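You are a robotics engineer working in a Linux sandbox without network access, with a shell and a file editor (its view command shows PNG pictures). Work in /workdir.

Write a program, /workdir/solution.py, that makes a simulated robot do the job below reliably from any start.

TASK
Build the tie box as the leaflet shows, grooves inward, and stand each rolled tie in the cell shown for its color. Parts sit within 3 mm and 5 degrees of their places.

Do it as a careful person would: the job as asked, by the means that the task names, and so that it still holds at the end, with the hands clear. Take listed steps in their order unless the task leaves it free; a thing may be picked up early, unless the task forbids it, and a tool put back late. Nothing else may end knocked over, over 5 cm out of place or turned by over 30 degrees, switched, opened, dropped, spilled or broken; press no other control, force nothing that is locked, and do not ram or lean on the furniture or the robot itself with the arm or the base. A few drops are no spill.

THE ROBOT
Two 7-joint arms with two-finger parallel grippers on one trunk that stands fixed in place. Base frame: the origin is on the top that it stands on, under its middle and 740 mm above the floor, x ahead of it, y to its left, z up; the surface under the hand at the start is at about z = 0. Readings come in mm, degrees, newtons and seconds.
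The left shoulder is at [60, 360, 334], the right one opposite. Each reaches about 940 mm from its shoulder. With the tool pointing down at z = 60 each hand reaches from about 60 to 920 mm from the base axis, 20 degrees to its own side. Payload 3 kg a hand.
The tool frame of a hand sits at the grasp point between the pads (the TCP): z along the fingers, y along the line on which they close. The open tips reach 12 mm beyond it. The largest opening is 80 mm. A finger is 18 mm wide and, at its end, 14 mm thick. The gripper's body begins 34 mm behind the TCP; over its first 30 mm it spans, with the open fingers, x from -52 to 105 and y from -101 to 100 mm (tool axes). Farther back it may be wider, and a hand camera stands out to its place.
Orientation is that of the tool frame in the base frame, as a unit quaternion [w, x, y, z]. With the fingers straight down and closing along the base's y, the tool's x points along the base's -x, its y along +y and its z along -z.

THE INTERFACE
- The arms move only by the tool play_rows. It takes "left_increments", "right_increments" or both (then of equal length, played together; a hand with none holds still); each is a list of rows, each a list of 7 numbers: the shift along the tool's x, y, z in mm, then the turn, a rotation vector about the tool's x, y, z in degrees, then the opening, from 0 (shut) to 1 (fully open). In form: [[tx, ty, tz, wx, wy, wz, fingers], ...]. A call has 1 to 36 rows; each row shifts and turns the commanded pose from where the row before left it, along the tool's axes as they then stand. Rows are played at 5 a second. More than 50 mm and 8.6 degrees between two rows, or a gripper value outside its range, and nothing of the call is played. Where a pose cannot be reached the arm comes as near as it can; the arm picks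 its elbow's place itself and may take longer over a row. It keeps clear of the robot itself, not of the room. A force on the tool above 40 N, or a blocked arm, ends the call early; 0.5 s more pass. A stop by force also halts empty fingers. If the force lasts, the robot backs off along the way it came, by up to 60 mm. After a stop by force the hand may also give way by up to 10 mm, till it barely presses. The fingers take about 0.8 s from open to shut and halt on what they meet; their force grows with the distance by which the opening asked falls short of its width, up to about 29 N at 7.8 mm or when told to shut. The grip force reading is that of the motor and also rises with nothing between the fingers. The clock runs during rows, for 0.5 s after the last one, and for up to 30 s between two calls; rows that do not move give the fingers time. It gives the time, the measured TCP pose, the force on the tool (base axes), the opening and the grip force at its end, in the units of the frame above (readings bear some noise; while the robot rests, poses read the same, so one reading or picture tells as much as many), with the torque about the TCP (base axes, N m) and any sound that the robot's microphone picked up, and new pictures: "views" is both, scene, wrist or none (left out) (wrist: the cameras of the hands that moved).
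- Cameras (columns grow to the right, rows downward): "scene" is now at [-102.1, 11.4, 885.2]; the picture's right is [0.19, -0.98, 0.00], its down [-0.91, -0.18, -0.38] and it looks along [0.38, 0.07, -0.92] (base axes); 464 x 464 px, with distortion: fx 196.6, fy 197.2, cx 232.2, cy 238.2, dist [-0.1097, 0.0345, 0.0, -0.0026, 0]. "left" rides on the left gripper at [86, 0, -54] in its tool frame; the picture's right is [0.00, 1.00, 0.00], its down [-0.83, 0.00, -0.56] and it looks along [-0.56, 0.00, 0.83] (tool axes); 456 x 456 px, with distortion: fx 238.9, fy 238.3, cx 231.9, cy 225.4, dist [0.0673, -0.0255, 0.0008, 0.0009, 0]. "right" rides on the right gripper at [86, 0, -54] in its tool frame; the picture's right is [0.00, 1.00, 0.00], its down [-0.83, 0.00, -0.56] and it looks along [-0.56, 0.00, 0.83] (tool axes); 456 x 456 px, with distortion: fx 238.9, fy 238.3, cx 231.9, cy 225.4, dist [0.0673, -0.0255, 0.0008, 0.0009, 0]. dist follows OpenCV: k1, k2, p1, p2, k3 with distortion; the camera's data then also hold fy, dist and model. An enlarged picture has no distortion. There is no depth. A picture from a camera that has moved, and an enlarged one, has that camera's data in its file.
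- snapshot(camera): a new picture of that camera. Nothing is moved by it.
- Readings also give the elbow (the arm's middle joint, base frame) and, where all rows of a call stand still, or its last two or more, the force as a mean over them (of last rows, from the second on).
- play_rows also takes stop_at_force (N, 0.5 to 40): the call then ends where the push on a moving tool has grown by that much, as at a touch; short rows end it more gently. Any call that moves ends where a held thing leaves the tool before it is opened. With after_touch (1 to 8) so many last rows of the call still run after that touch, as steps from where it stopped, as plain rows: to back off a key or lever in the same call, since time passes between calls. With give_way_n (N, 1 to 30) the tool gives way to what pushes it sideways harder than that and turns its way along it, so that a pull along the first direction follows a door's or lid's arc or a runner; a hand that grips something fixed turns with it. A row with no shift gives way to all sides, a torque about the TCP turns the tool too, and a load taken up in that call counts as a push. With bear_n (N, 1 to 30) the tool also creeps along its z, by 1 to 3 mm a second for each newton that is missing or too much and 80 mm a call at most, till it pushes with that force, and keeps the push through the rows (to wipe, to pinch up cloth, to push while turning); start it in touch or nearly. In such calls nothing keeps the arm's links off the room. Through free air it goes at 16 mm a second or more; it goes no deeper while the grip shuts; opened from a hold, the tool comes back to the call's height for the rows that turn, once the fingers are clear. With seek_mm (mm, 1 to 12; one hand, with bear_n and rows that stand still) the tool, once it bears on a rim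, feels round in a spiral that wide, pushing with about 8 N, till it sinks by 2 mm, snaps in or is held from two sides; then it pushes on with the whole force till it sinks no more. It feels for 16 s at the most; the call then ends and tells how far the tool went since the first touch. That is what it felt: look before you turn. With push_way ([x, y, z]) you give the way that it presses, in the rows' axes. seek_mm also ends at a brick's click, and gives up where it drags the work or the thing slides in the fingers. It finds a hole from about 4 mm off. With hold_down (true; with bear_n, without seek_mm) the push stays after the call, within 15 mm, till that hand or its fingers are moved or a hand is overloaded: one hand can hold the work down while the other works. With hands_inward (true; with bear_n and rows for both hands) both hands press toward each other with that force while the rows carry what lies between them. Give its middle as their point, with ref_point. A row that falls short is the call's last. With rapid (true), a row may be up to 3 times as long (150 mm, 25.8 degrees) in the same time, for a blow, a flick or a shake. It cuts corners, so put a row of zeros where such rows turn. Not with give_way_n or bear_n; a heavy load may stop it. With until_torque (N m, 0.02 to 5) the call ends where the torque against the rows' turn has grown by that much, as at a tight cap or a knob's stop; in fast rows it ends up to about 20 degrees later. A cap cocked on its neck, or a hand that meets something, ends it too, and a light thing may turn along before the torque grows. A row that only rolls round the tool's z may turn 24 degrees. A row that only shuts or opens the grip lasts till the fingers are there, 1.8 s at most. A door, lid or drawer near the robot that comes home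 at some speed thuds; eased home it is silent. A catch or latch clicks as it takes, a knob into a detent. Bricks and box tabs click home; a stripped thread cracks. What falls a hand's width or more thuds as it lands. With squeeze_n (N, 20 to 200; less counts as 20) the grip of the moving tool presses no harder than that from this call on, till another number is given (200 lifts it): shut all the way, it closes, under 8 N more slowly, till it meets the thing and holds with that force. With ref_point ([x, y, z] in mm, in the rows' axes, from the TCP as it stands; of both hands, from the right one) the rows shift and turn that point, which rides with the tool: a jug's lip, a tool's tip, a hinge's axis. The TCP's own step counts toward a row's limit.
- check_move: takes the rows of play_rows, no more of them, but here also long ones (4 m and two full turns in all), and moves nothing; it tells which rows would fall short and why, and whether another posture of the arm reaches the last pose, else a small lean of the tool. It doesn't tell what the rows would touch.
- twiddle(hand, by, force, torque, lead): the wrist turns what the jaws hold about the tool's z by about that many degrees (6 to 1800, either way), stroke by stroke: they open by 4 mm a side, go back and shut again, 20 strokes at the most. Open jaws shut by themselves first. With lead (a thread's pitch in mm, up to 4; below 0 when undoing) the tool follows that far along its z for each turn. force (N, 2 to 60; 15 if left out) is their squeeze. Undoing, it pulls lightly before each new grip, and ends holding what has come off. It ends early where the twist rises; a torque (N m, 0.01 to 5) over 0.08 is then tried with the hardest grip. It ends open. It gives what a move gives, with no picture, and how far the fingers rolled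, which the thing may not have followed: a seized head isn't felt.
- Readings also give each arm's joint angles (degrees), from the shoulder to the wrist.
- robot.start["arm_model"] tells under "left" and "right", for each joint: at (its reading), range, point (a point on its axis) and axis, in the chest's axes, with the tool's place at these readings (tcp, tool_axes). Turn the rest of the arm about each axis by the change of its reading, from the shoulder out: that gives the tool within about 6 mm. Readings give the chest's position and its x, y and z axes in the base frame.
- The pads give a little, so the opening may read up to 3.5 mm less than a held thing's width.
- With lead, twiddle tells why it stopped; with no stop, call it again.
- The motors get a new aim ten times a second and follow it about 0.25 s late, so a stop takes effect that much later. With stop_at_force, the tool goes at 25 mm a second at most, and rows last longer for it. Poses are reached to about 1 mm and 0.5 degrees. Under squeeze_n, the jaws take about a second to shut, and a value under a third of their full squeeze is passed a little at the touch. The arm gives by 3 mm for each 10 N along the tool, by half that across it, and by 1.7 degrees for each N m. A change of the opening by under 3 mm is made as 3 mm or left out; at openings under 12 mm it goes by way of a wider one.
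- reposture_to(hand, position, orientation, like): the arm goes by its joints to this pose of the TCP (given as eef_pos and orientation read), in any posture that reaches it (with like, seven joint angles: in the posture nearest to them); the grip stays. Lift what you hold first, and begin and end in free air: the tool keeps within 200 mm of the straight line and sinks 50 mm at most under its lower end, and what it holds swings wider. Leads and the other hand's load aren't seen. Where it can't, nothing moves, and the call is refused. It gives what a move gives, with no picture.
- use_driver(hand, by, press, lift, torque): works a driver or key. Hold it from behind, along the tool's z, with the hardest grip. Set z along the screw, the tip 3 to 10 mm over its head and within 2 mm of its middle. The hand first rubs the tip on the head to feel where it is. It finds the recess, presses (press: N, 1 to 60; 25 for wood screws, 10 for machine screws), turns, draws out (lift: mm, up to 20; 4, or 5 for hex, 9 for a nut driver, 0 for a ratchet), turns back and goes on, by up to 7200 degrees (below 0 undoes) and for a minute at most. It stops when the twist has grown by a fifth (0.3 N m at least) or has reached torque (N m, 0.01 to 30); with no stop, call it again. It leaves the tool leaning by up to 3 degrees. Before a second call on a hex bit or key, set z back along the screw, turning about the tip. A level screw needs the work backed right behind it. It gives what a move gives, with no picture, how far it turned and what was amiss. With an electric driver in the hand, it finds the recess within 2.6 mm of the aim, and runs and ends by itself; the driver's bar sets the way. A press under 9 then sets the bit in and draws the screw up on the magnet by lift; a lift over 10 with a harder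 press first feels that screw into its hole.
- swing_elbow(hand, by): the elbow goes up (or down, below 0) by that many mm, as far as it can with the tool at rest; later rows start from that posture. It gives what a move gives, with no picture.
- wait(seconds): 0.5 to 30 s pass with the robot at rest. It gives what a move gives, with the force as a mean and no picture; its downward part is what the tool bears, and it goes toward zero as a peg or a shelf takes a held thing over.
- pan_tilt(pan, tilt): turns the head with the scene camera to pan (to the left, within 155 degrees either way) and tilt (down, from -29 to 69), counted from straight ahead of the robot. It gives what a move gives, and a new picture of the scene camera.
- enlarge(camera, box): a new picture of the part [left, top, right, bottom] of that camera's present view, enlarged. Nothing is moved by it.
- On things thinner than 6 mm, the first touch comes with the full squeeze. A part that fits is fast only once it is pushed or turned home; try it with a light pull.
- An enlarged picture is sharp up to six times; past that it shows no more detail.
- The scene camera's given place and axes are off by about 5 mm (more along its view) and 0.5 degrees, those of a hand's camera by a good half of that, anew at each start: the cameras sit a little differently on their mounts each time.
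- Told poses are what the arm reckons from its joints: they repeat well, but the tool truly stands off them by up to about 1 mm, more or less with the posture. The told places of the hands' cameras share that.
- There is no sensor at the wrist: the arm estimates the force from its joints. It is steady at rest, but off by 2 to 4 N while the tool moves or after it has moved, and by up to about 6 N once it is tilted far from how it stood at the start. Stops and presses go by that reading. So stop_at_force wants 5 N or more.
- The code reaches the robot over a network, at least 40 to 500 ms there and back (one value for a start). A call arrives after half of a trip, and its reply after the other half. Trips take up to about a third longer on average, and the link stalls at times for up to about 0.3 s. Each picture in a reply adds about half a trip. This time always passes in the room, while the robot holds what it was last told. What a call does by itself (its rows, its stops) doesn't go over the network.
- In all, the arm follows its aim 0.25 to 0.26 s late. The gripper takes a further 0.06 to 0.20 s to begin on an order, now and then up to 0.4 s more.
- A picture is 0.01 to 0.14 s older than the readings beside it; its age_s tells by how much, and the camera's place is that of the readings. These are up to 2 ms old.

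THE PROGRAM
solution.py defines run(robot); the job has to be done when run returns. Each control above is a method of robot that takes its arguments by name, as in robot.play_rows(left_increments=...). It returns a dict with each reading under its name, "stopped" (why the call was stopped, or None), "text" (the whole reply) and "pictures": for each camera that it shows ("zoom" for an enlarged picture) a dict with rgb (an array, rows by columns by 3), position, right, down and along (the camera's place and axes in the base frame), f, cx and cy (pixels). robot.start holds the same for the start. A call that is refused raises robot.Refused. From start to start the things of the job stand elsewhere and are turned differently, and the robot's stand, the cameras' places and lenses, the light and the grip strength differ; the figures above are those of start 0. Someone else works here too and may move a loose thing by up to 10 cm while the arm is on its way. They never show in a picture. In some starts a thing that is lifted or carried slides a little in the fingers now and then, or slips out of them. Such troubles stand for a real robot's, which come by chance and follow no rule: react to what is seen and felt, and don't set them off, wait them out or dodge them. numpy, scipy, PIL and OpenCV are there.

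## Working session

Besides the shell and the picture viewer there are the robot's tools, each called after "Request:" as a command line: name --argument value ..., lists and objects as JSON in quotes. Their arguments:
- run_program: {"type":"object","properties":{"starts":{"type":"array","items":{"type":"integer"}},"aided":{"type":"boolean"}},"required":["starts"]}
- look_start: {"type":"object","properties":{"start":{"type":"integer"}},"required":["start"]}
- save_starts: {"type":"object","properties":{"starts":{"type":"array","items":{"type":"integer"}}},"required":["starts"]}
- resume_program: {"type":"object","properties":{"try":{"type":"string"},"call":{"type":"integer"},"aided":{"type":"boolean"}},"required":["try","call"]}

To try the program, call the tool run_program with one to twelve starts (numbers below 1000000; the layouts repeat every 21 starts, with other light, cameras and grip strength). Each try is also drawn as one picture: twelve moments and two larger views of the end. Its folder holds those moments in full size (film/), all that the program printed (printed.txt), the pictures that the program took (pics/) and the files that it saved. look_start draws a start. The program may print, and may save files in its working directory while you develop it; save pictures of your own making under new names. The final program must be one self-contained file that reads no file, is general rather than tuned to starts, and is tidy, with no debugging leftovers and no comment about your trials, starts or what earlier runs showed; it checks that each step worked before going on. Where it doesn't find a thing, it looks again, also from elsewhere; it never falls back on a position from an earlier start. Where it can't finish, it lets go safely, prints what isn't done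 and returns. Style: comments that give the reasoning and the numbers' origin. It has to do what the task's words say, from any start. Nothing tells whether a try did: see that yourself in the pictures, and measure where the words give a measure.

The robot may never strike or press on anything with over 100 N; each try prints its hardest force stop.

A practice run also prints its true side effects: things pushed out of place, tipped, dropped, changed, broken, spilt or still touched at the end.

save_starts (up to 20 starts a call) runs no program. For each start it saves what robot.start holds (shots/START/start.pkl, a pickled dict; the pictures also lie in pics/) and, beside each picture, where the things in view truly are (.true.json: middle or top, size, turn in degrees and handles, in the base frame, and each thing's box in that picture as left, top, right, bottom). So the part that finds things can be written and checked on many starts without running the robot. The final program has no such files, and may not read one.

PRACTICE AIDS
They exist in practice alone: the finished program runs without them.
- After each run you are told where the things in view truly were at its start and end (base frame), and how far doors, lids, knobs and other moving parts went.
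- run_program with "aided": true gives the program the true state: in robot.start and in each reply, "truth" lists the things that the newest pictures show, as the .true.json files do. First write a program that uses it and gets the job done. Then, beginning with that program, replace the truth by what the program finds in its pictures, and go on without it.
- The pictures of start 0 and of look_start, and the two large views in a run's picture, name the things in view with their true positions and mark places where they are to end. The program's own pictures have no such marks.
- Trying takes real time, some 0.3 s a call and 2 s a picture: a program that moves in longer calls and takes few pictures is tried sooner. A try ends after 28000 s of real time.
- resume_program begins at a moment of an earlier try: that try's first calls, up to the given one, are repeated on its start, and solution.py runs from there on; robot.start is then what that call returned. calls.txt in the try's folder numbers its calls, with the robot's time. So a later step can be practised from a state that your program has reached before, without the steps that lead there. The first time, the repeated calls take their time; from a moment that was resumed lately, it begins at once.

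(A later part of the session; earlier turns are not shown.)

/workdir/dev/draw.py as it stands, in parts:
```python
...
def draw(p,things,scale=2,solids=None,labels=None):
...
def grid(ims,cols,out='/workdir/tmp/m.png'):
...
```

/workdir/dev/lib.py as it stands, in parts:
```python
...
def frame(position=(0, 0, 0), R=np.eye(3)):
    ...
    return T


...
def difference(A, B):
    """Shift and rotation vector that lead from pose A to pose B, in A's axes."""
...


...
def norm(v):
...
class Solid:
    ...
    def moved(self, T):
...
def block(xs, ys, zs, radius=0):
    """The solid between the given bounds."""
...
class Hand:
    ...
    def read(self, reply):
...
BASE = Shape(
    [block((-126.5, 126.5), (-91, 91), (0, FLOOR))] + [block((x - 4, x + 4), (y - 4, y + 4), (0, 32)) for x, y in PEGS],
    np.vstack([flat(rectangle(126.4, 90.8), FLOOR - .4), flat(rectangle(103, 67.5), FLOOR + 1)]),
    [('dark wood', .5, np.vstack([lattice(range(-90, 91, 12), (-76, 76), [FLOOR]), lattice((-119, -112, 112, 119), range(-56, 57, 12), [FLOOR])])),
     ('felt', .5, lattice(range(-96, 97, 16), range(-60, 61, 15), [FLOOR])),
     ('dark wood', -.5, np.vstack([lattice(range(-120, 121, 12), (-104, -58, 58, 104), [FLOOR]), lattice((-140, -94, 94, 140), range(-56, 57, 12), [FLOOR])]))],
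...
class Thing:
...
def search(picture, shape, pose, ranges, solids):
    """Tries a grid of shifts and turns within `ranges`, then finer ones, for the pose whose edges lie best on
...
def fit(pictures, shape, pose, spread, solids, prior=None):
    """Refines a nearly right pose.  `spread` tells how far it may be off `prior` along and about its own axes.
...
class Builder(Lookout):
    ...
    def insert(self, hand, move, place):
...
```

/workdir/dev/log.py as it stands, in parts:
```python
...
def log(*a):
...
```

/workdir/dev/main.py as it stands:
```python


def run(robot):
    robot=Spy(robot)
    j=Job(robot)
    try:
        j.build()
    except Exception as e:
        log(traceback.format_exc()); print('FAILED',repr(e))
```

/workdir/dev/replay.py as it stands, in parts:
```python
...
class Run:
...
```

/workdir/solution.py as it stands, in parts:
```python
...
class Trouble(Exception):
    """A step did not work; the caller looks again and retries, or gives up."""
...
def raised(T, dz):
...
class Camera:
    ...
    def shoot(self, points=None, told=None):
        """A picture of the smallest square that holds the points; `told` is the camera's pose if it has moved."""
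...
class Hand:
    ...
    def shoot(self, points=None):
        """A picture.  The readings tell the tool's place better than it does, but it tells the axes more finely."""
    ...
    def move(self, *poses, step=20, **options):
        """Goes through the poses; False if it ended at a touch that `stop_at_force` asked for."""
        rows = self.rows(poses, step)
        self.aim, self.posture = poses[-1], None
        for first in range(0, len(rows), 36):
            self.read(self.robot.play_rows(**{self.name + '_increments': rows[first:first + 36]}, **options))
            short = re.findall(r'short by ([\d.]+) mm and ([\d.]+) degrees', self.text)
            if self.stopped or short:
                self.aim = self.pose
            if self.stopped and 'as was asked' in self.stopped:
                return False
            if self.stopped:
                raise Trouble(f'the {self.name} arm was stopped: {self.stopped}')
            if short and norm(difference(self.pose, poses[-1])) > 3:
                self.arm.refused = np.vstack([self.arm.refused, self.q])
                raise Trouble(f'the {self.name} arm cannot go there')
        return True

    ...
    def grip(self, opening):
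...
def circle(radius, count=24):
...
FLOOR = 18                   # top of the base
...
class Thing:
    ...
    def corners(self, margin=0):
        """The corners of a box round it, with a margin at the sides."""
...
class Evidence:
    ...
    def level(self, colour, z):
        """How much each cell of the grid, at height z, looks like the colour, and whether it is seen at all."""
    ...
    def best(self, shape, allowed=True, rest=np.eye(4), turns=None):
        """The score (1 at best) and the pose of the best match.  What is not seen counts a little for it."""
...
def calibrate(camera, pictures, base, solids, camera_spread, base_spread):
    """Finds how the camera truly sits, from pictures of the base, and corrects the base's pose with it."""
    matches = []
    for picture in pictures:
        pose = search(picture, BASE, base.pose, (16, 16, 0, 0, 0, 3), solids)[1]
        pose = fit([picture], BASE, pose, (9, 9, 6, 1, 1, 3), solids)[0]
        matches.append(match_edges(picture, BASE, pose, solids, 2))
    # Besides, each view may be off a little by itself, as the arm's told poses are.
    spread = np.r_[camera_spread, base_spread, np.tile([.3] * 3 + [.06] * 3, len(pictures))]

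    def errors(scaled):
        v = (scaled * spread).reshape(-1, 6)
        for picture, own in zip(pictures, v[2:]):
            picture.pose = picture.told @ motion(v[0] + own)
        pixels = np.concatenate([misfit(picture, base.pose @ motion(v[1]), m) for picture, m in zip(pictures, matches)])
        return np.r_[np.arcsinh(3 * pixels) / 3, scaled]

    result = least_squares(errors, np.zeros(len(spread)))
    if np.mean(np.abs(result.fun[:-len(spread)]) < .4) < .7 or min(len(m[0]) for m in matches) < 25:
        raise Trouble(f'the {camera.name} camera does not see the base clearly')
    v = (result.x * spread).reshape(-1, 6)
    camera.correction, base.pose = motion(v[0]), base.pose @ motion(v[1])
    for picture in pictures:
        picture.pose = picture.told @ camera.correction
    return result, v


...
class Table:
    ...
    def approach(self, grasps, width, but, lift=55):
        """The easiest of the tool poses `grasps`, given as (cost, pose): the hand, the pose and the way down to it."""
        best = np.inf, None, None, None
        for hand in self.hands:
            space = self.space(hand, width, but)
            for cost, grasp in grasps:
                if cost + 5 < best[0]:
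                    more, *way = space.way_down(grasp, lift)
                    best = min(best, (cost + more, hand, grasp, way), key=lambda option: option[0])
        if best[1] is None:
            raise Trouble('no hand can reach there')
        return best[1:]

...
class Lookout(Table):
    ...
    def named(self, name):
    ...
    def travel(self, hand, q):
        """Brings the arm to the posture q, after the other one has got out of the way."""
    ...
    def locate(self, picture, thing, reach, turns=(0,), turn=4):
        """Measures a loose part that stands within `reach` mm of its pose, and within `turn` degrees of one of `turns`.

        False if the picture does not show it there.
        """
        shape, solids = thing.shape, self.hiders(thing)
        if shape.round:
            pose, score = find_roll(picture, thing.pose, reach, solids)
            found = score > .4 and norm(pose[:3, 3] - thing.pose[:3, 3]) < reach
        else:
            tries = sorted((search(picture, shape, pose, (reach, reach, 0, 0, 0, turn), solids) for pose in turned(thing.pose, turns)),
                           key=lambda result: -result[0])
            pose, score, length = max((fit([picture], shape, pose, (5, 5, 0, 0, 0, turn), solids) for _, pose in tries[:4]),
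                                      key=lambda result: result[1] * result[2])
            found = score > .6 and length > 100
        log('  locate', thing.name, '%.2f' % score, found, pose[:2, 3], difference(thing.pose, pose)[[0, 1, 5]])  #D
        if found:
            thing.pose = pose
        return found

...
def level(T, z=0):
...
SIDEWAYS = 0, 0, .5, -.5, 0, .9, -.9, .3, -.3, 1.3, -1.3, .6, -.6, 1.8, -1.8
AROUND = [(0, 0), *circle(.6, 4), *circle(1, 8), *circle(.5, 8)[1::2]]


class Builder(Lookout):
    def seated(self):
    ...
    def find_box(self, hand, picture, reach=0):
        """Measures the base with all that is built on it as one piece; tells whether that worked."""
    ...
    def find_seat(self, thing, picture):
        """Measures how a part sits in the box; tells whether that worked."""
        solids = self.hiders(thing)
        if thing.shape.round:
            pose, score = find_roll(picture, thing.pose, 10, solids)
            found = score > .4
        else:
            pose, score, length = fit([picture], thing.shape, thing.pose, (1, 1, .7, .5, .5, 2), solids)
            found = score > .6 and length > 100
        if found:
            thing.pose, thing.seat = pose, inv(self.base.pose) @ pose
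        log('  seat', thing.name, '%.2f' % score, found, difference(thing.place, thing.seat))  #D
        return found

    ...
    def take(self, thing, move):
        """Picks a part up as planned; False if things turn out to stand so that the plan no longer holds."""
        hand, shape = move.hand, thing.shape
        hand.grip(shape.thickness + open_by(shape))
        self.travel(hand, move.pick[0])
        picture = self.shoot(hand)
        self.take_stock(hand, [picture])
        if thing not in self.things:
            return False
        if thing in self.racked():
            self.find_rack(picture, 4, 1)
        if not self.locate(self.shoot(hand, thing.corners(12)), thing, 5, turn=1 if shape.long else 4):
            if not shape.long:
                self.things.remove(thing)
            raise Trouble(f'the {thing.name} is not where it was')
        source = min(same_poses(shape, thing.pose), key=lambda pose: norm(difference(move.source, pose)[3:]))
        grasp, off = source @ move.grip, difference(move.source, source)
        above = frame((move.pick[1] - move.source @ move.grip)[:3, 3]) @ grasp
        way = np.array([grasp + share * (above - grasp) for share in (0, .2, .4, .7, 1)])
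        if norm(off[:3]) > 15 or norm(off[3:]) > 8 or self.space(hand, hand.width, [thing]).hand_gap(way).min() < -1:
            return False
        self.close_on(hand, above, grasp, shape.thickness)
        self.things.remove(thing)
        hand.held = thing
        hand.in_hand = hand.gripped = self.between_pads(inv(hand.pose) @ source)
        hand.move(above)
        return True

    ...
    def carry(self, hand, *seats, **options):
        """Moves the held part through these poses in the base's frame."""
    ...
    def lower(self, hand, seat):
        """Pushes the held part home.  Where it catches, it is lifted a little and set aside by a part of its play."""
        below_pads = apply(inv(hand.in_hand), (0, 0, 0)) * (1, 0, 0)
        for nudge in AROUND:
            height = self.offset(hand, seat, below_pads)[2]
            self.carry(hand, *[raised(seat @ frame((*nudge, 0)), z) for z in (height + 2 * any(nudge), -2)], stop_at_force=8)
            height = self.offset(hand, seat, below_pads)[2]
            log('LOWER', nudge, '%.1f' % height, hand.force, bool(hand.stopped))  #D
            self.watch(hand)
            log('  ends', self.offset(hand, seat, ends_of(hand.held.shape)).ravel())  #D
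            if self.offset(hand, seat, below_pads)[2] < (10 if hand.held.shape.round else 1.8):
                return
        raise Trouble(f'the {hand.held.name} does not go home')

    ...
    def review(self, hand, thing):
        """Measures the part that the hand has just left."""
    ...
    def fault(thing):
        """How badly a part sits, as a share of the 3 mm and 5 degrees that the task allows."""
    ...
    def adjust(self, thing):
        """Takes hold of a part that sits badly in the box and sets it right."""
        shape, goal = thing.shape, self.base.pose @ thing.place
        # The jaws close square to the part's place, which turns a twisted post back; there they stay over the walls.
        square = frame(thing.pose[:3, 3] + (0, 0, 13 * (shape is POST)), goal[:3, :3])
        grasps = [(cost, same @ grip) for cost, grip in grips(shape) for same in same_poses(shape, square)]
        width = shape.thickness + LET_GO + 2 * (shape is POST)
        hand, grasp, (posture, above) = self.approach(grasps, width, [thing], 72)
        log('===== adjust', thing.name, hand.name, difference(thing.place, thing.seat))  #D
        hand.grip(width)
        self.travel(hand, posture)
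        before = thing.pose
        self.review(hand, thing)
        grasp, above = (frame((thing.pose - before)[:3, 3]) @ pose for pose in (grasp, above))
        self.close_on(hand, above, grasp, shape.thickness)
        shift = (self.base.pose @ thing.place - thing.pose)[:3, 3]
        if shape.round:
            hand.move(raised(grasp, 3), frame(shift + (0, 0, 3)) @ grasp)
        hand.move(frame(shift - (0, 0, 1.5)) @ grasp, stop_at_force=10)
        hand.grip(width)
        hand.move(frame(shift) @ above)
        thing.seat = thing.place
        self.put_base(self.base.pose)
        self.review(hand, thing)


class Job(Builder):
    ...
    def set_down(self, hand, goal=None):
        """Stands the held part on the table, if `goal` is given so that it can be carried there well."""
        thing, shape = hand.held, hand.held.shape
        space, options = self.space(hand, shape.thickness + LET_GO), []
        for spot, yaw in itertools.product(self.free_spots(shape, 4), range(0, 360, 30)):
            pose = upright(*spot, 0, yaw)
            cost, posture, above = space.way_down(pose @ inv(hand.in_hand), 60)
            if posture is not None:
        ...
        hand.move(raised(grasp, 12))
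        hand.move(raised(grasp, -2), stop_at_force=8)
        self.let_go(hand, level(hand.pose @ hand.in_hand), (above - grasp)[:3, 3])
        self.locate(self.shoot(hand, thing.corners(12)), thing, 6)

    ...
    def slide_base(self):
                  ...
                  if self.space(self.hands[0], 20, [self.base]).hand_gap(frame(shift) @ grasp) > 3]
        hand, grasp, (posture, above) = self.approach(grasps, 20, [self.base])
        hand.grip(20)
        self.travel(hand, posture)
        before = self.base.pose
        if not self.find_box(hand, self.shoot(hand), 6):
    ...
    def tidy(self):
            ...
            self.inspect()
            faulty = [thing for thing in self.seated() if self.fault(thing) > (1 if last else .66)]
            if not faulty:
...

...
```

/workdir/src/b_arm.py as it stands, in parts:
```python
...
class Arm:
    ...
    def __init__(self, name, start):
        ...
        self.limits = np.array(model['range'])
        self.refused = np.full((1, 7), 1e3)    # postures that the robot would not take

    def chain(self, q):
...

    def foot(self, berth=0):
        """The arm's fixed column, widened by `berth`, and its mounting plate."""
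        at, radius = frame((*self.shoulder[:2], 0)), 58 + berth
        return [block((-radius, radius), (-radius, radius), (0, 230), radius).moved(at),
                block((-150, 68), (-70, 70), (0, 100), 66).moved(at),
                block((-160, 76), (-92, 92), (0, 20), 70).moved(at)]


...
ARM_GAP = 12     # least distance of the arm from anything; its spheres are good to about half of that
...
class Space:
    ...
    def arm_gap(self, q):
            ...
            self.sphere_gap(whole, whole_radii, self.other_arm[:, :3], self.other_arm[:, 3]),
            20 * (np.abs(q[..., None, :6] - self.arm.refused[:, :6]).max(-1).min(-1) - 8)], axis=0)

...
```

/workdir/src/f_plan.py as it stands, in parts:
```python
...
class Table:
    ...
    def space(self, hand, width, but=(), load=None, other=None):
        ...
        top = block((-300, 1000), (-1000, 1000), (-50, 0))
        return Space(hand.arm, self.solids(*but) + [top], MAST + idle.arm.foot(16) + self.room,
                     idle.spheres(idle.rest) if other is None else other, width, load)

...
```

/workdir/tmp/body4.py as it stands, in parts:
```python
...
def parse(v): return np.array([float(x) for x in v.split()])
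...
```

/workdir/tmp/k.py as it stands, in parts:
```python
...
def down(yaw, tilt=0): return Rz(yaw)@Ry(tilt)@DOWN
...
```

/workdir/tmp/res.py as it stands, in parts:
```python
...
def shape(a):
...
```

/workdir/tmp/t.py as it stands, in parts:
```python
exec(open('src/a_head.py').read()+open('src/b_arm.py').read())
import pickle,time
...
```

```bash
cd /workdir && cp -r src tmp/src_019 && python - <<'EOF'
import re
def sub(f,a,b,n=1):
    s=open(f).read(); assert s.count(a)>=1,(f,a); open(f,'w').write(s.replace(a,b) if n==0 else s.replace(a,b,n))
B='src/b_arm.py'
sub(B,"""        self.refused = np.full((1, 7), 1e3)    # postures that the robot would not take
""","""        self.refused = np.zeros((0, 7))    # postures that the robot would not take
""")
sub(B,'''    def foot(self, berth=0):
        """The arm's fixed column, widened by `berth`, and its mounting plate."""
        at, radius = frame((*self.shoulder[:2], 0)), 58 + berth
        return [block((-radius, radius), (-radius, radius), (0, 230), radius).moved(at),
                block((-150, 68), (-70, 70), (0, 100), 66).moved(at),
                block((-160, 76), (-92, 92), (0, 20), 70).moved(at)]
''','''    def foot(self):
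        """The arm's fixed column and its mounting plate."""
        return [solid.moved(frame((*self.shoulder[:2], 0))) for solid in (
            block((-58, 58), (-58, 58), (0, 230), 58), block((-150, 68), (-70, 70), (0, 100), 66),
            block((-160, 76), (-92, 92), (0, 20), 70))]

    def preserve(self):
        """The room round the foot that the robot keeps the other arm out of: mainly a box, with 10 mm to spare."""
        return [solid.moved(frame((*self.shoulder[:2], 0))) for solid in (
            block((-68, 68), (-68, 68), (0, 230), 68), block((-165, 79), (-87, 87), (0, 149)),
            block((-100, 100), (-75, 75), (0, 149), 75))]

    def unlike_refused(self, q):
        """Under 1 if the posture, or the tool pose that it gives, is much like one that the robot refused."""
        if not len(self.refused):
            return np.full(q.shape[:-1], 1e3)
        joints = np.abs(q[..., None, :6] - self.refused[:, :6]).max(-1) / 8
        D = self.tool(q)[..., None, :3, :] - self.tool(self.refused)[:, :3]
        tool = np.maximum(norm(D[..., 3]) / 20, np.abs(D[..., :3]).max((-1, -2)) / np.radians(25))
        return np.minimum(joints, tool).min(-1)
''')
sub(B,"""            20 * (np.abs(q[..., None, :6] - self.arm.refused[:, :6]).max(-1).min(-1) - 8)], axis=0)""",
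"""            ARM_GAP + 100 * (self.arm.unlike_refused(q) - 1)], axis=0)""")
sub('src/f_plan.py',"idle.arm.foot(16)","idle.arm.preserve()")
EOF
./build.sh dev/log.py dev/main.py; cat build.sh; (OMP_NUM_THREADS=1 python tmp/feas.py 0 1 2 3 4 5 6 7 8 9 > tmp/f1.txt & OMP_NUM_THREADS=1 python tmp/feas.py 10 11 12 13 14 15 16 17 18 19 > tmp/f2.txt; wait); cat tmp/f1.txt tmp/f2.txt; cat tmp/slide.py
```

```text
#!/bin/sh
# usage: build.sh [tail files...]  (default: all of src)
cd /workdir && cat src/*.py "$@" > solution.py
cat src/*.py > dev/lib.py
[array([-87.43, 765.23, 425.68]), array([ 423.49, -391.89,  454.22])]
0 cp:r0,r28,r90/30°,r2 lw:l93/30°,l88/20° sw:l173,l61/10° ld:l55/30° cd:r65/20°@-27,l54/30°@27 gg:r20 pp:r13 ww:r15 rr:r16 bb:l77/50° yy:r25/20° 43s
1 cp:r12/10°,r3,l28/-10°,l0 lw:l85/10°@30,l101/30° sw:l96,l175/10°@22 ld:l75/30° cd:r83@-27,r99/30°@29 gg:r14 pp:l20/10° ww:l105/-18° rr:r15 bb:l32/30° yy:r20/10° 35s
2 cp:r79/40°,r30,l1,r0 lw:l66/20°,l104/10°@30 sw:l121!-118/30°@22,l71/20° ld:l74/30° cd:l170/10°@27,l102/30°@-29 gg:l37/30° pp:r15/10° ww:r15 rr:l86/40° bb:l48/30° yy:r24/20° 43s
3 cp:r1,r49/-10°,r8,l55 lw:l107/30°,l73/30° sw:l80/30°@-22,l137/10° ld:l67/30° cd:l78/30°@-29,l80/30°@-27 gg:r23/20° pp:r13 ww:r15 rr:r50/30° bb:l120/50° yy:r15 39s
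4 cp:r44,r13,l1,r7 lw:l100/30°,l66/20° sw:l101/10°,l57/30°@-22 ld:l53/30° cd:l50/30°@-27,l61/30°@27 gg:l49/30° pp:l24/10° ww:r15 rr:r23/10° bb:r22/10° yy:r15 41s
5 cp:l1,r2,l94/-10° lw:r26,l59 sw:l28,r26 ld:l19 cd:l39,r37 gg:r30/30° pp:l50/30° rr:r36/30° bb:r24/20° yy:l85/40° 25s
6 cp:r1,r56/-10°,r10,r0 lw:l103/30°,l64/20° sw:l80/20°,l138/30°@22 ld:l55/30° cd:l76/30°@-27,l74/30°@29 gg:l43/30° pp:r13 ww:r14 rr:r32/30° bb:r42/-10° yy:l66/40° 40s
7 cp:r5,r1,l42/30°,-- lw:l174/50°,l104/20° sw:l199!-120,l77/30°@-22 ld:l106/40° cd:l106/30°@-29,l95/30°@29 gg:l58/40° pp:l84/40° ww:r22 rr:r102/-18° bb:r37/-10° yy:r29/10° 49s
8 cp:r1,l1,r43/10°,r68/30° lw:l52/10°,l98/-10°@-30 sw:l107/30°@34,l42/10° ld:l45/30° cd:r47,l45/30°@-27 gg:l71/-18° pp:l31/30° ww:r16 rr:r17 bb:r23/20° yy:r15 37s
9 cp:l1,l6,l1 lw:r75@30,l89/30° sw:r47,r39/10° ld:r18 cd:r37,r35@-27 gg:r18 pp:l31/10° ww:r16 rr:r15 bb:l13 yy:l32/30° 26s
10 cp:r4,r68/-10°,r18,l1 lw:l113,l61/10° sw:l44/10°,l106 ld:l70/30° cd:l73/30°@29,l61/30°@27 gg:r32/30° pp:l33/20° ww:r15 rr:l87/40° bb:r22/-10° yy:r30/20° 45s
11 cp:r1,r4,r7 lw:l66/20°,l105/30° sw:l147/40°@34,l63/20° ld:l51/30° cd:r92/30°@-27,l73/30°@-29 gg:l68/50° pp:r17/10° ww:r15 rr:r19 bb:l47/30° yy:l20/10° 39s
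12 cp:l1,r1,r46/30°,l30/10° lw:l95!-122/-10°@30,l61/20°@30 sw:r145/30°@34,l75/20° ld:l50/30° cd:r62@-27,r77/30°@-27 gg:r93/50° pp:l31/30° ww:l15 rr:r19/10° bb:r23/20° yy:r21/10° 38s
13 cp:l38/20°,l7,l35/-10°,r35/20° lw:l82/10°@30,l72/30° sw:r101/20°,l95 ld:l70/30° cd:r46@-27,r71@-27 gg:r30/30° pp:l70/-18° ww:l14 rr:r15 bb:r15/10° yy:l25/20° 34s
14 cp:r64/30°,r1,l73/30°,r71/40° lw:l92/30°,l63/20° sw:l178,l73/10° ld:l50/30° cd:l101/40°@27,l84/30°@29 gg:l40/30° pp:l25/20° ww:r15 rr:r24/20° bb:l76/30° yy:r18 37s
15 cp:r56/-10°,r5,l9,r56/10° lw:l104/30°,l61/20°@30 sw:l102,l126!-129/30°@22 ld:l76/30° cd:l154/-10°@-27,l143/40°@29 gg:r16 pp:r16/10° ww:r19/10° rr:r24/20° bb:r13 yy:r31/30° 44s
16 cp:r0,r9,l52/30°,-- lw:--,l108/10°@-30 sw:l90/30°@-22,l194/30°@-34 ld:l128!-116@-62 cd:l102/30°@29,l126/30°@-29 gg:r26 pp:l115/50° ww:l220!-133/50° rr:r15 bb:r30 yy:l70/40° 49s
17 cp:l0,r47,l8,r3 lw:l78/30°,l46 sw:l77/20°,l109!-117/20° ld:l44/30° cd:r62@-27,l75/30°@-27 gg:l99/40° pp:r13 ww:l15 rr:l66/30° bb:r13 yy:r20/10° 27s
18 cp:l9/10°,r8,r31/30°,l91/50° lw:l107/30°,l47/10° sw:l110/10°,l82/20° ld:l61/30° cd:l125@-27,l121/40°@-27 gg:r16 pp:r46/-18° ww:l30/20° rr:r23/20° bb:r14 yy:r15 36s
19 cp:r171/50°,l54/30°,l1,r1 lw:l96/30°,l43/10° sw:l52/30°@-22,l97/20° ld:l47/30° cd:l45/30°@-27,l45/30°@-27 gg:r15 pp:l17/10° ww:r38/-10° rr:r20/10° bb:r87!!119/40° yy:r15 32s
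import sys; sys.path.insert(0,'tmp')
from feas import *
def reach(t,T,but):
    best=np.inf
    for h in t.hands:
        sp=t.space(h,30,but)
        for c,g in grips(POST):
            if c<best: best=min(best,c+sp.way_down(T@g,55)[0])
    return best
for s in map(int,sys.argv[1:]):
    t=world(s); base=[x for x in t.things if x.name=='base'][0]; loose=[x for x in t.things if x.name in LOOSE]; P=base.pose
    cs=[reach(t,P@T,loose) for T in STEPS[0][1]]; out=[f'{s} base {P[:2,3].round()} {yaw_of(P):.0f}',np.round(cs)]
    if max(cs)>30:
        for peg in PEGS:
            d=45*peg/norm(peg); base.pose=P@frame((*d,0)); rim=apply(base.pose,lattice(np.linspace(-127,127,12),np.linspace(-91,91,9),[10]))
            gaps={x.name:min(so.distance(rim).min() for so in x.solids) for x in t.things if x is not base}
            fixed=min(g for n,g in gaps.items() if n not in LOOSE); lo=min(min(so.distance(rim).min() for so in x.solids) for x in loose)
            out.append(f'{(P[:2,:2]@d).round()}:{max(reach(t,base.pose@T,loose) for T in STEPS[0][1]):.0f} gap {fixed:.0f}/{lo:.0f} |')
    print(*out,flush=True)
```

```bash
cd /workdir && for s in 16 2 9 17 4 7; do echo "-- $s"; grep CAL runs/019_start$s/log.txt | cut -c1-200; python - <<EOF
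import re,numpy as np
h=None; z={'left':[], 'right':[]}
for l in open('runs/019_start$s/log.txt'):
    m=re.match(r'#\d+ pic (\w+)',l)
    if m: h=m[1]
    m=re.match(r'  box ([\d.]+) .* z (\S+) tilt (\S+)',l)
    if m and h in z: z[h].append((float(m[2]),float(m[1])))
for h in z:
    if z[h]: a=np.array(z[h]); print(h,len(a),'z',np.percentile(a[:,0],[0,10,50,90,100]).round(2),'share',np.percentile(a[:,1],[0,10,50]).round(2))
EOF
done
```

```text
-- 16
CAL left [ 1.45  3.16  4.11 -0.21 -0.17  0.04] base [221.75 292.88  -0.05] -91.48 px 0.112 1843 own [0.08 0.37 0.27 0.02 0.03 0.04]
CAL right [ 1.29  2.44 -2.44  0.02  0.1   0.02] base [220.4  292.84  -0.08] -91.56 px 0.238 1439 own [0.33 0.42 2.12 0.05 0.09 0.02]
CAL scene [-1.79  1.62  0.41 -0.17  0.08  0.42] base [220.4  292.84  -0.08] 88.44 px 0.222 162 own [0. 0. 0. 0. 0. 0.]
left 5 z [-0.55 -0.52 -0.37  0.07  0.18] share [0.9  0.9  0.95]
right 6 z [-2.59 -2.46 -2.16 -1.48 -1.06] share [0.95 0.96 0.98]
-- 2
CAL left [-0.32 -1.32  0.57  0.25  0.14  0.17] base [280.2  215.32  -0.1 ] -96.69 px 0.128 1969 own [0.11 0.26 0.31 0.05 0.02 0.01]
CAL right [-0.05  0.86 -5.3   0.1   0.23  0.06] base [281.08 214.75  -0.15] -96.73 px 0.093 1864 own [0.07 0.12 0.15 0.03 0.02 0.02]
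CAL scene [-1.81  2.22  2.33 -0.1   0.29 -0.33] base [281.08 214.75  -0.15] -96.73 px 0.123 232 own [0.   0.01 0.01 0.   0.   0.  ]
left 89 z [-1.16 -0.77 -0.39  0.03  0.59] share [0.53 0.63 0.83]
right 54 z [-1.08 -0.48 -0.24  0.11  0.83] share [0.65 0.74 0.88]
-- 9
CAL left [-2.48  2.28 -3.64 -0.27 -0.24 -0.04] base [301.65  27.11  -0.04] -175.3 px 0.13 2085 own [0.05 0.11 0.15 0.01 0.03 0.02]
CAL right [-0.05 -1.21  2.75  0.28 -0.02 -0.31] base [301.81  27.08  -0.09] -174.78 px 0.095 1993 own [0.1  0.17 0.21 0.03 0.01 0.01]
CAL scene [ 0.85  5.51 -1.34  0.56  0.02  0.31] base [301.81  27.08  -0.09] 5.22 px 0.113 255 own [0.   0.01 0.   0.01 0.   0.  ]
left 65 z [-0.86 -0.38 -0.15  0.27  0.65] share [0.69 0.77 0.9 ]
right 84 z [-0.9  -0.53 -0.02  0.58  0.9 ] share [0.53 0.73 0.86]
-- 17
CAL left [-1.16  0.48  2.23 -0.42  0.03  0.1 ] base [319.46 154.1    0.  ] -89.46 px 0.077 2074 own [0.08 0.05 0.15 0.01 0.01 0.02]
CAL right [-0.67  1.29 -0.84  0.07  0.11  0.03] base [319.38 153.82  -0.01] -89.2 px 0.079 2015 own [0.06 0.07 0.09 0.02 0.   0.01]
CAL scene [ 4.12 -4.48  6.18  0.45  0.54 -0.8 ] base [319.38 153.82  -0.01] -89.2 px 0.109 241 own [0.01 0.01 0.02 0.   0.01 0.01]
left 83 z [-0.74 -0.27  0.02  0.5   0.7 ] share [0.57 0.74 0.93]
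right 31 z [-0.8  -0.55  0.53  0.85  1.  ] share [0.56 0.69 0.78]
-- 4
CAL left [ 0.21  2.91 -2.62 -0.12 -0.06 -0.01] base [317.85 211.96  -0.03] -87.99 px 0.084 1967 own [0.07 0.1  0.13 0.02 0.02 0.01]
CAL right [-0.47 -0.83 -1.55 -0.24 -0.14  0.06] base [317.69 211.38  -0.09] -88.12 px 0.09 1959 own [0.12 0.09 0.1  0.02 0.03 0.03]
CAL scene [-1.41  2.56 -8.29  0.27 -0.06 -0.06] base [317.69 211.38  -0.09] -88.12 px 0.179 213 own [0.   0.01 0.02 0.   0.   0.  ]
left 5 z [-0.6  -0.59 -0.44 -0.09  0.09] share [0.6  0.6  0.68]
right 20 z [-0.45 -0.22  0.02  0.16  0.34] share [0.85 0.92 0.97]
-- 7
CAL left [ 0.39  1.89 -3.63  0.29  0.24  0.  ] base [253.71 288.72  -0.2 ] -78.3 px 0.135 1871 own [0.2  0.22 0.43 0.05 0.03 0.  ]
CAL right [-1.17 -0.99 -4.22 -0.23 -0.09  0.04] base [252.92 288.17  -0.31] -78.28 px 0.068 2017 own [0.14 0.13 0.18 0.02 0.04 0.03]
CAL scene [-0.6   5.23 -9.44  0.12  0.16 -0.32] base [252.92 288.17  -0.31] -78.28 px 0.165 170 own [0.   0.01 0.02 0.   0.   0.  ]
left 5 z [-0.95 -0.89 -0.72 -0.22 -0.18] share [0.85 0.87 0.89]
right 21 z [-0.53 -0.43 -0.2  -0.03  0.05] share [0.87 0.91 0.96]
```

```bash
cd /workdir && sed -n 18,36p runs/019_start16/log.txt | cut -c1-150; cat > tmp/cal.py <<'EOF'
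import sys; sys.path.insert(0,'dev')
from replay import *
r=Run(sys.argv[1]); calls=[c for c in r.st if r.st[c]['hand']==sys.argv[2]][:4]
S=[r.at(c) for c in calls]; j=S[0][0]; ims=[]
for _,h,p in S:
    solids=j.solids(j.base)
    pose = search(p, BASE, j.base.pose, (16, 16, 0, 0, 0, 3), solids)[1]
    pose,share,length = fit([p], BASE, pose, (9, 9, 6, 1, 1, 3), solids)
    print(difference(j.base.pose,pose),share,length)
    ims.append(draw(p,[Thing('b',BASE,pose)],1.4,solids))
grid(ims,2)
EOF
python tmp/cal.py 019_start16 right
```

```text
#23 t28 rep l [350. 586. 283.] [-41. -17.   5. 142.  -3.  73.  18.]  
#24 t31 rep l [-88. 765. 426.] [-106.  -20.   -3.  125.   -1.   80.    1.] OFF 3.5 
#26 t35 rep r [517. -51. 380.] [ 24.   1.   6. 109.   9.  74.  29.] OFF 5.5 
#27 t37 rep r [283. 293. 187.] [64. 39.  3. 84. 18. 68. 58.]  
#29 pic right [58, 0, 414, 356]
#30 t40 rep r [252. 240. 187.] [ 80.  20.  -9. 118.  36.  33. 102.] OFF 2.3 
#32 pic right [60, 0, 429, 369]
#33 t43 rep r [275. 262. 187.] [ 65.  28.   2. 104.  26.  49.  79.]  
#35 pic right [32, 0, 421, 389]
#36 t47 rep r [291. 246. 175.] [ 64.  26.   4. 108.  12.  42.  21.] OFF 2.7 
#37 t49 rep r [298. 238. 170.] [ 66.  24.   2. 113.  -0.  35. -38.]  
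#38 t52 rep r [295. 235. 169.] [ 70.  23.  -1. 117. -11.  28. -98.]  
#39 t53 rep r [191. 240. 187.] [  76.   16.    1.  127.  -20.   18. -145.] OFF 2.6 
#41 pic right [35, 0, 398, 363]
CAL right [ 1.29  2.44 -2.44  0.02  0.1   0.02] base [220.4  292.84  -0.08] -91.56 px 0.238 1439 own [0.33 0.42 2.12 0.05 0.09 0.02]
CAL scene [-1.79  1.62  0.41 -0.17  0.08  0.42] base [220.4  292.84  -0.08] 88.44 px 0.222 162 own [0. 0. 0. 0. 0. 0.]
#42 t58 rep r [434.  59. 296.] [ 50.  -1.  -1. 130. -13.  38. -96.]  
#43 t60 rep r [ 506. -194.  387.] [ 22. -18.   0. 132.  -7.  59. -48.]  
#44 t62 rep r [ 423. -392.  454.] [ -5. -36.  -0. 135.  -0.  80.   0.]  
[ 1.33 -3.44 -1.26 -0.31  0.13 -0.01] 0.6551724137931034 1216
[ 0.34 -4.55 -1.04  0.08 -0.88 -0.25] 0.682648401826484 1196
[ 0.75 -3.52 -5.64 -0.11 -0.12 -0.06] 0.9976133651551312 1672
[-3.12 -1.84 -1.94  0.44 -1.14 -0.35] 0.6666666666666666 1176
```

View /workdir/tmp/m.png

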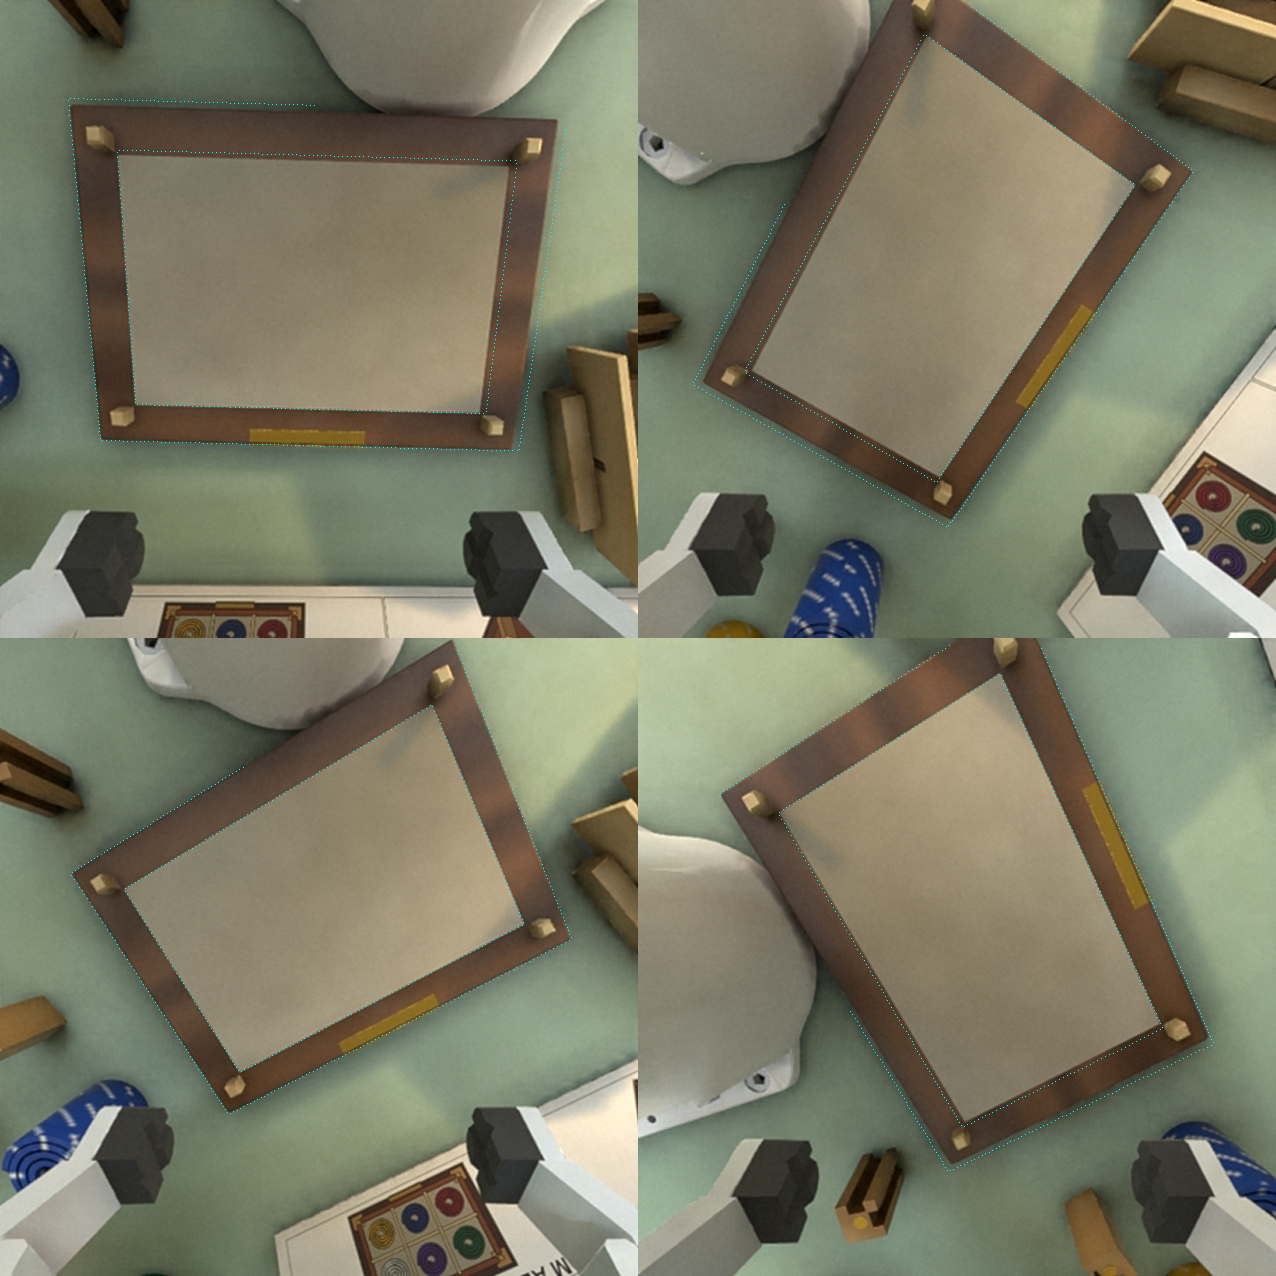

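```bash
cd /workdir && cat > tmp/cal.py <<'EOF'
import sys,time; sys.path.insert(0,'dev')
from replay import *
for run in sys.argv[1:]:
  r=Run(run)
  for hn in 'left','right':
    calls=[c for c in r.st if r.st[c]['hand']==hn][:4]
    S=[r.at(c) for c in calls]; j=S[0][0]; out=[]; t0=time.time()
    for _,h,p in S:
        solids=j.solids(j.base)
        pose = search(p, BASE, j.base.pose, (16, 16, 0, 0, 0, 3), solids)[1]
        pose = search(p, BASE, pose, (8, 8, 10, 0, 0, 1), solids)[1]
        pose,share,length = fit([p], BASE, pose, (9, 9, 6, 1, 1, 3), solids)
        out.append('%.2f z%.1f'%(share,difference(j.base.pose,pose)[2]))
    print(run,hn,out,'%.1fs'%(time.time()-t0))
  c=[c for c in r.st if r.st[c]['hand'] is None][2]; _,h,p=r.at(c); solids=j.solids(j.base)
  pose = search(p, BASE, j.base.pose, (16, 16, 0, 0, 0, 3), solids)[1]
  pose = search(p, BASE, pose, (8, 8, 10, 0, 0, 1), solids)[1]
  print('   scene',fit([p], BASE, pose, (9, 9, 6, 1, 1, 3), solids)[1:])
EOF
OMP_NUM_THREADS=1 python tmp/cal.py 019_start16 019_start2 019_start4 019_start7 019_start9 019_start17
```

```text
019_start16 left ['0.91 z5.3', '0.92 z5.2', '0.88 z2.6', '1.00 z2.6'] 0.8s
019_start16 right ['1.00 z-5.7', '1.00 z-5.5', '1.00 z-5.6', '1.00 z-5.6'] 0.7s
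   scene (np.float64(1.0), np.int64(576))
019_start2 left ['0.96 z0.4', '0.95 z0.7', '0.94 z-0.3', '0.96 z0.1'] 0.7s
019_start2 right ['0.99 z-5.5', '0.98 z-5.4', '0.99 z-5.6', '0.99 z-5.3'] 0.9s
   scene (np.float64(0.9626168224299065), np.int64(824))
019_start4 left ['1.00 z-3.3', '1.00 z-3.1', '1.00 z-3.2', '1.00 z-3.4'] 0.9s
019_start4 right ['1.00 z-0.8', '0.99 z-1.3', '0.97 z-1.4', '0.98 z-1.7'] 0.8s
   scene (np.float64(0.9897435897435898), np.int64(772))
019_start7 left ['0.95 z-4.1', '0.99 z-3.8', '0.93 z-4.0', '0.96 z-5.0'] 0.9s
019_start7 right ['1.00 z-4.1', '1.00 z-4.1', '0.97 z-4.2', '0.96 z-4.0'] 0.9s
   scene (np.float64(0.9868421052631579), np.int64(600))
019_start9 left ['0.97 z-4.1', '0.98 z-4.0', '0.97 z-4.3', '0.98 z-4.0'] 0.8s
019_start9 right ['0.96 z3.3', '0.98 z3.0', '0.96 z1.7', '1.00 z2.5'] 0.9s
   scene (np.float64(0.9957805907172996), np.int64(944))
019_start17 left ['1.00 z1.9', '1.00 z1.9', '0.99 z2.2', '0.95 z1.6'] 0.9s
019_start17 right ['1.00 z-1.2', '0.96 z-1.0', '0.99 z-1.2', '0.98 z-1.1'] 0.9s
   scene (np.float64(0.9641255605381166), np.int64(860))
```

```bash
cd /workdir && cat > tmp/ed.py <<'EOF'
def sub(f,a,b,n=1):
    f='/workdir/src/'+{'a':'a_head','b':'b_arm','c':'c_hand','d':'d_things','e':'e_vision','f':'f_plan','g':'g_look','h':'h_build'}.get(f,f)+'.py'
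    s=open(f).read(); assert s.count(a)>=1,(f,a); assert n!=1 or s.count(a)==1,('many',f,a); open(f,'w').write(s.replace(a,b))
EOF
python - <<'EOF'
import sys; sys.path.insert(0,'/workdir/tmp')
from ed import sub
sub('e',"""        pose = search(picture, BASE, base.pose, (16, 16, 0, 0, 0, 3), solids)[1]
        pose = fit([picture], BASE, pose, (9, 9, 6, 1, 1, 3), solids)[0]
""","""        pose = search(picture, BASE, base.pose, (16, 16, 0, 0, 0, 3), solids)[1]
        pose = search(picture, BASE, pose, (8, 8, 10, 0, 0, 1), solids)[1]
        pose, share, length = fit([picture], BASE, pose, (9, 9, 6, 1, 1, 3), solids)
        if share < .75 or length < 100:
            raise Trouble(f'the {camera.name} camera does not see the base clearly')
""")
sub('e',"""    if np.mean(np.abs(result.fun[:-len(spread)]) < .4) < .7 or min(len(m[0]) for m in matches) < 25:
        raise Trouble(f'the {camera.name} camera does not see the base clearly')
    v = (result.x * spread).reshape(-1, 6)
""","""    v = (result.x * spread).reshape(-1, 6)
    if np.abs(v[2:, :3]).max() > 1.5:
        raise Trouble(f'the views of the {camera.name} camera do not agree')
""")
sub('c',"""            if self.stopped and 'as was asked' in self.stopped:
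""","""            if self.stopped and options and re.search('as was asked|passed its limit', self.stopped):
""")
sub('g',"""            pose, score, length = max((fit([picture], shape, pose, (5, 5, 0, 0, 0, turn), solids) for _, pose in tries[:4]),
                                      key=lambda result: result[1] * result[2])
            found = score > .6 and length > 100
""","""            # The height is known, but left as free as the camera's own is unsure.
            pose, score, length = max((fit([picture], shape, pose, (5, 5, .5, 0, 0, turn), solids) for _, pose in tries[:4]),
                                      key=lambda result: result[1] * result[2])
            pose[2, 3], found = thing.pose[2, 3], score > .6 and length > 100
""")
sub('h',"self.locate(self.shoot(hand, thing.corners(12)), thing, 5,","self.locate(self.shoot(hand, thing.corners(25)), thing, 5,")
sub('h',"self.locate(self.shoot(hand, thing.corners(12)), thing, 6)","self.locate(self.shoot(hand, thing.corners(25)), thing, 6)")
sub('h',"""            pose, score, length = fit([picture], thing.shape, thing.pose, (1, 1, .7, .5, .5, 2), solids)
""","""            # Height and lean hardly show from above, so they are held at those of a part that is home.
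            pose, score, length = fit([picture], thing.shape, thing.pose, (1, 1, .05, .1, .05, 2), solids,
                                      self.base.pose @ level(thing.seat, FLOOR))
""")
sub('h',"""            self.carry(hand, *[raised(seat @ frame((*nudge, 0)), z) for z in (height + 2 * any(nudge), -2)], stop_at_force=8)
""","""            slowly = [z for z in (5, 3.5, 2, .5, -1, -2) if z < height]    # for a soft landing
            self.carry(hand, *[raised(seat @ frame((*nudge, 0)), z) for z in (height + 2 * any(nudge), *slowly)], stop_at_force=8)
""")
sub('h',"hand.move(raised(grasp, -2), stop_at_force=8)","hand.move(raised(grasp, -2), step=2, stop_at_force=8)")
sub('h',"hand.move(frame(shift - (0, 0, 1.5)) @ grasp, stop_at_force=10)","hand.move(frame(shift - (0, 0, 1.5)) @ grasp, step=1.5, stop_at_force=10)")
sub('f','''        if best[1] is None:
            raise Trouble('no hand can reach there')
        return best[1:]''','''        return best[1:]''')
sub('f',"best = np.inf, None, None, None\n","best = np.inf, None, None, (None, None)\n")
sub('f','''"""The easiest of the tool poses `grasps`, given as (cost, pose): the hand, the pose and the way down to it."""''','''"""The easiest of the tool poses `grasps`, given as (cost, pose): the hand (or None), the pose and the way down."""''')
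sub('h',"""        log('===== adjust', thing.name, hand.name, difference(thing.place, thing.seat))  #D
        hand.grip(width)
        self.travel(hand, posture)
        before = thing.pose
        self.review(hand, thing)
""","""        log('===== adjust', thing.name, hand and hand.name, difference(thing.place, thing.seat))  #D
        if hand is None:
            return
        hand.grip(width)
        self.travel(hand, posture)
        before = thing.pose
        self.review(hand, thing)
        if self.fault(thing) < WORTH_ADJUSTING:    # as seen from close by
            return
""")
sub('h',"(1 if last else .66)","(1 if last else WORTH_ADJUSTING)")
sub('h',"""AROUND = [(0, 0), *circle(.6, 4), *circle(1, 8), *circle(.5, 8)[1::2]]
""","""AROUND = [(0, 0), *circle(.6, 4), *circle(1, 8), *circle(.5, 8)[1::2]]
WORTH_ADJUSTING = .65    # of the task's tolerance; the rest is about what the measuring may be off by
""")
sub('h',"""        hand, grasp, (posture, above) = self.approach(grasps, 20, [self.base])
""","""        hand, grasp, (posture, above) = self.approach(grasps, 20, [self.base])
        if hand is None:
            return
""")
EOF
./build.sh dev/log.py dev/main.py && python -c "import ast;ast.parse(open('solution.py').read())" && OMP_NUM_THREADS=1 python - <<'EOF'
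import sys; sys.path.insert(0,'dev')
from replay import *
r=Run('019_start9'); j,h,p=r.at(822)
j.find_box(h,p,6)
for t in j.seated(): j.find_seat(t,p)
r=Run('019_start16'); j,h,p=r.at(111)
t=min(j.named('corner post'),key=lambda t:norm(t.pose[:2,3]-(190,85))); j.locate(p,t,5)
a=j.hands[0].arm; a.refused=np.array([[74,49,-4,81,65,59,61.]]); print(a.unlike_refused(np.array([[64,50,10,82,55,53,64.],[60,39,-2,86,62,66,46]])), a.unlike_refused(np.zeros(7)))
EOF
```

```text
  box 0.93 4080 [ 0.56 -0.22 -0.11  0.01  0.02 -0.02] z -0.11 tilt 0.02
  seat corner post 0.95 True [-0.6  -0.28 -0.   -0.   -0.   -1.77]
  seat corner post 0.93 True [-0.46 -0.06 -0.   -0.    0.   -0.98]
  seat corner post 0.96 True [-0.47 -0.12 -0.   -0.01  0.   -0.15]
  seat corner post 0.86 True [-0.85 -0.5  -0.   -0.01  0.   -2.92]
  seat long wall 0.91 True [ 0.05  0.25  0.    0.01  0.   -0.2 ]
  seat long wall 0.96 True [ 0.   -0.9   0.   -0.   -0.    0.03]
  seat short wall 0.98 True [ 0.6  -0.32 -0.    0.    0.    0.01]
  seat short wall 1.00 True [ 0.04 -0.68  0.    0.01  0.    0.17]
  seat long divider 1.00 True [-0.88  0.25  0.    0.   -0.    0.07]
  seat cross divider 1.00 True [ 0.34  0.07 -0.   -0.    0.   -0.01]
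  seat cross divider 1.00 True [-0.36  0.33  0.   -0.    0.   -0.02]
  seat green tie 0.69 True [ 0.  -0.5  0.  -0.   0.  -0. ]
  seat purple tie 0.69 True [-0.5 -0.   0.   0.  -0.  -0. ]
  seat white tie 0.66 True [ 2.   0.5 -0.   0.  -0.   0. ]
  seat red tie 0.72 True [ 2.  0. -0. -0. -0. -0.]
  seat blue tie 0.69 True [ 0.5  1.  -0.  -0.   0.  -0. ]
  seat yellow tie 0.76 True [ 2. -1. -0. -0.  0. -0.]
  locate corner post 0.90 True [188.14  84.61] [ 2.1   0.1  -0.23]
[0.55 1.75] 10.125
```

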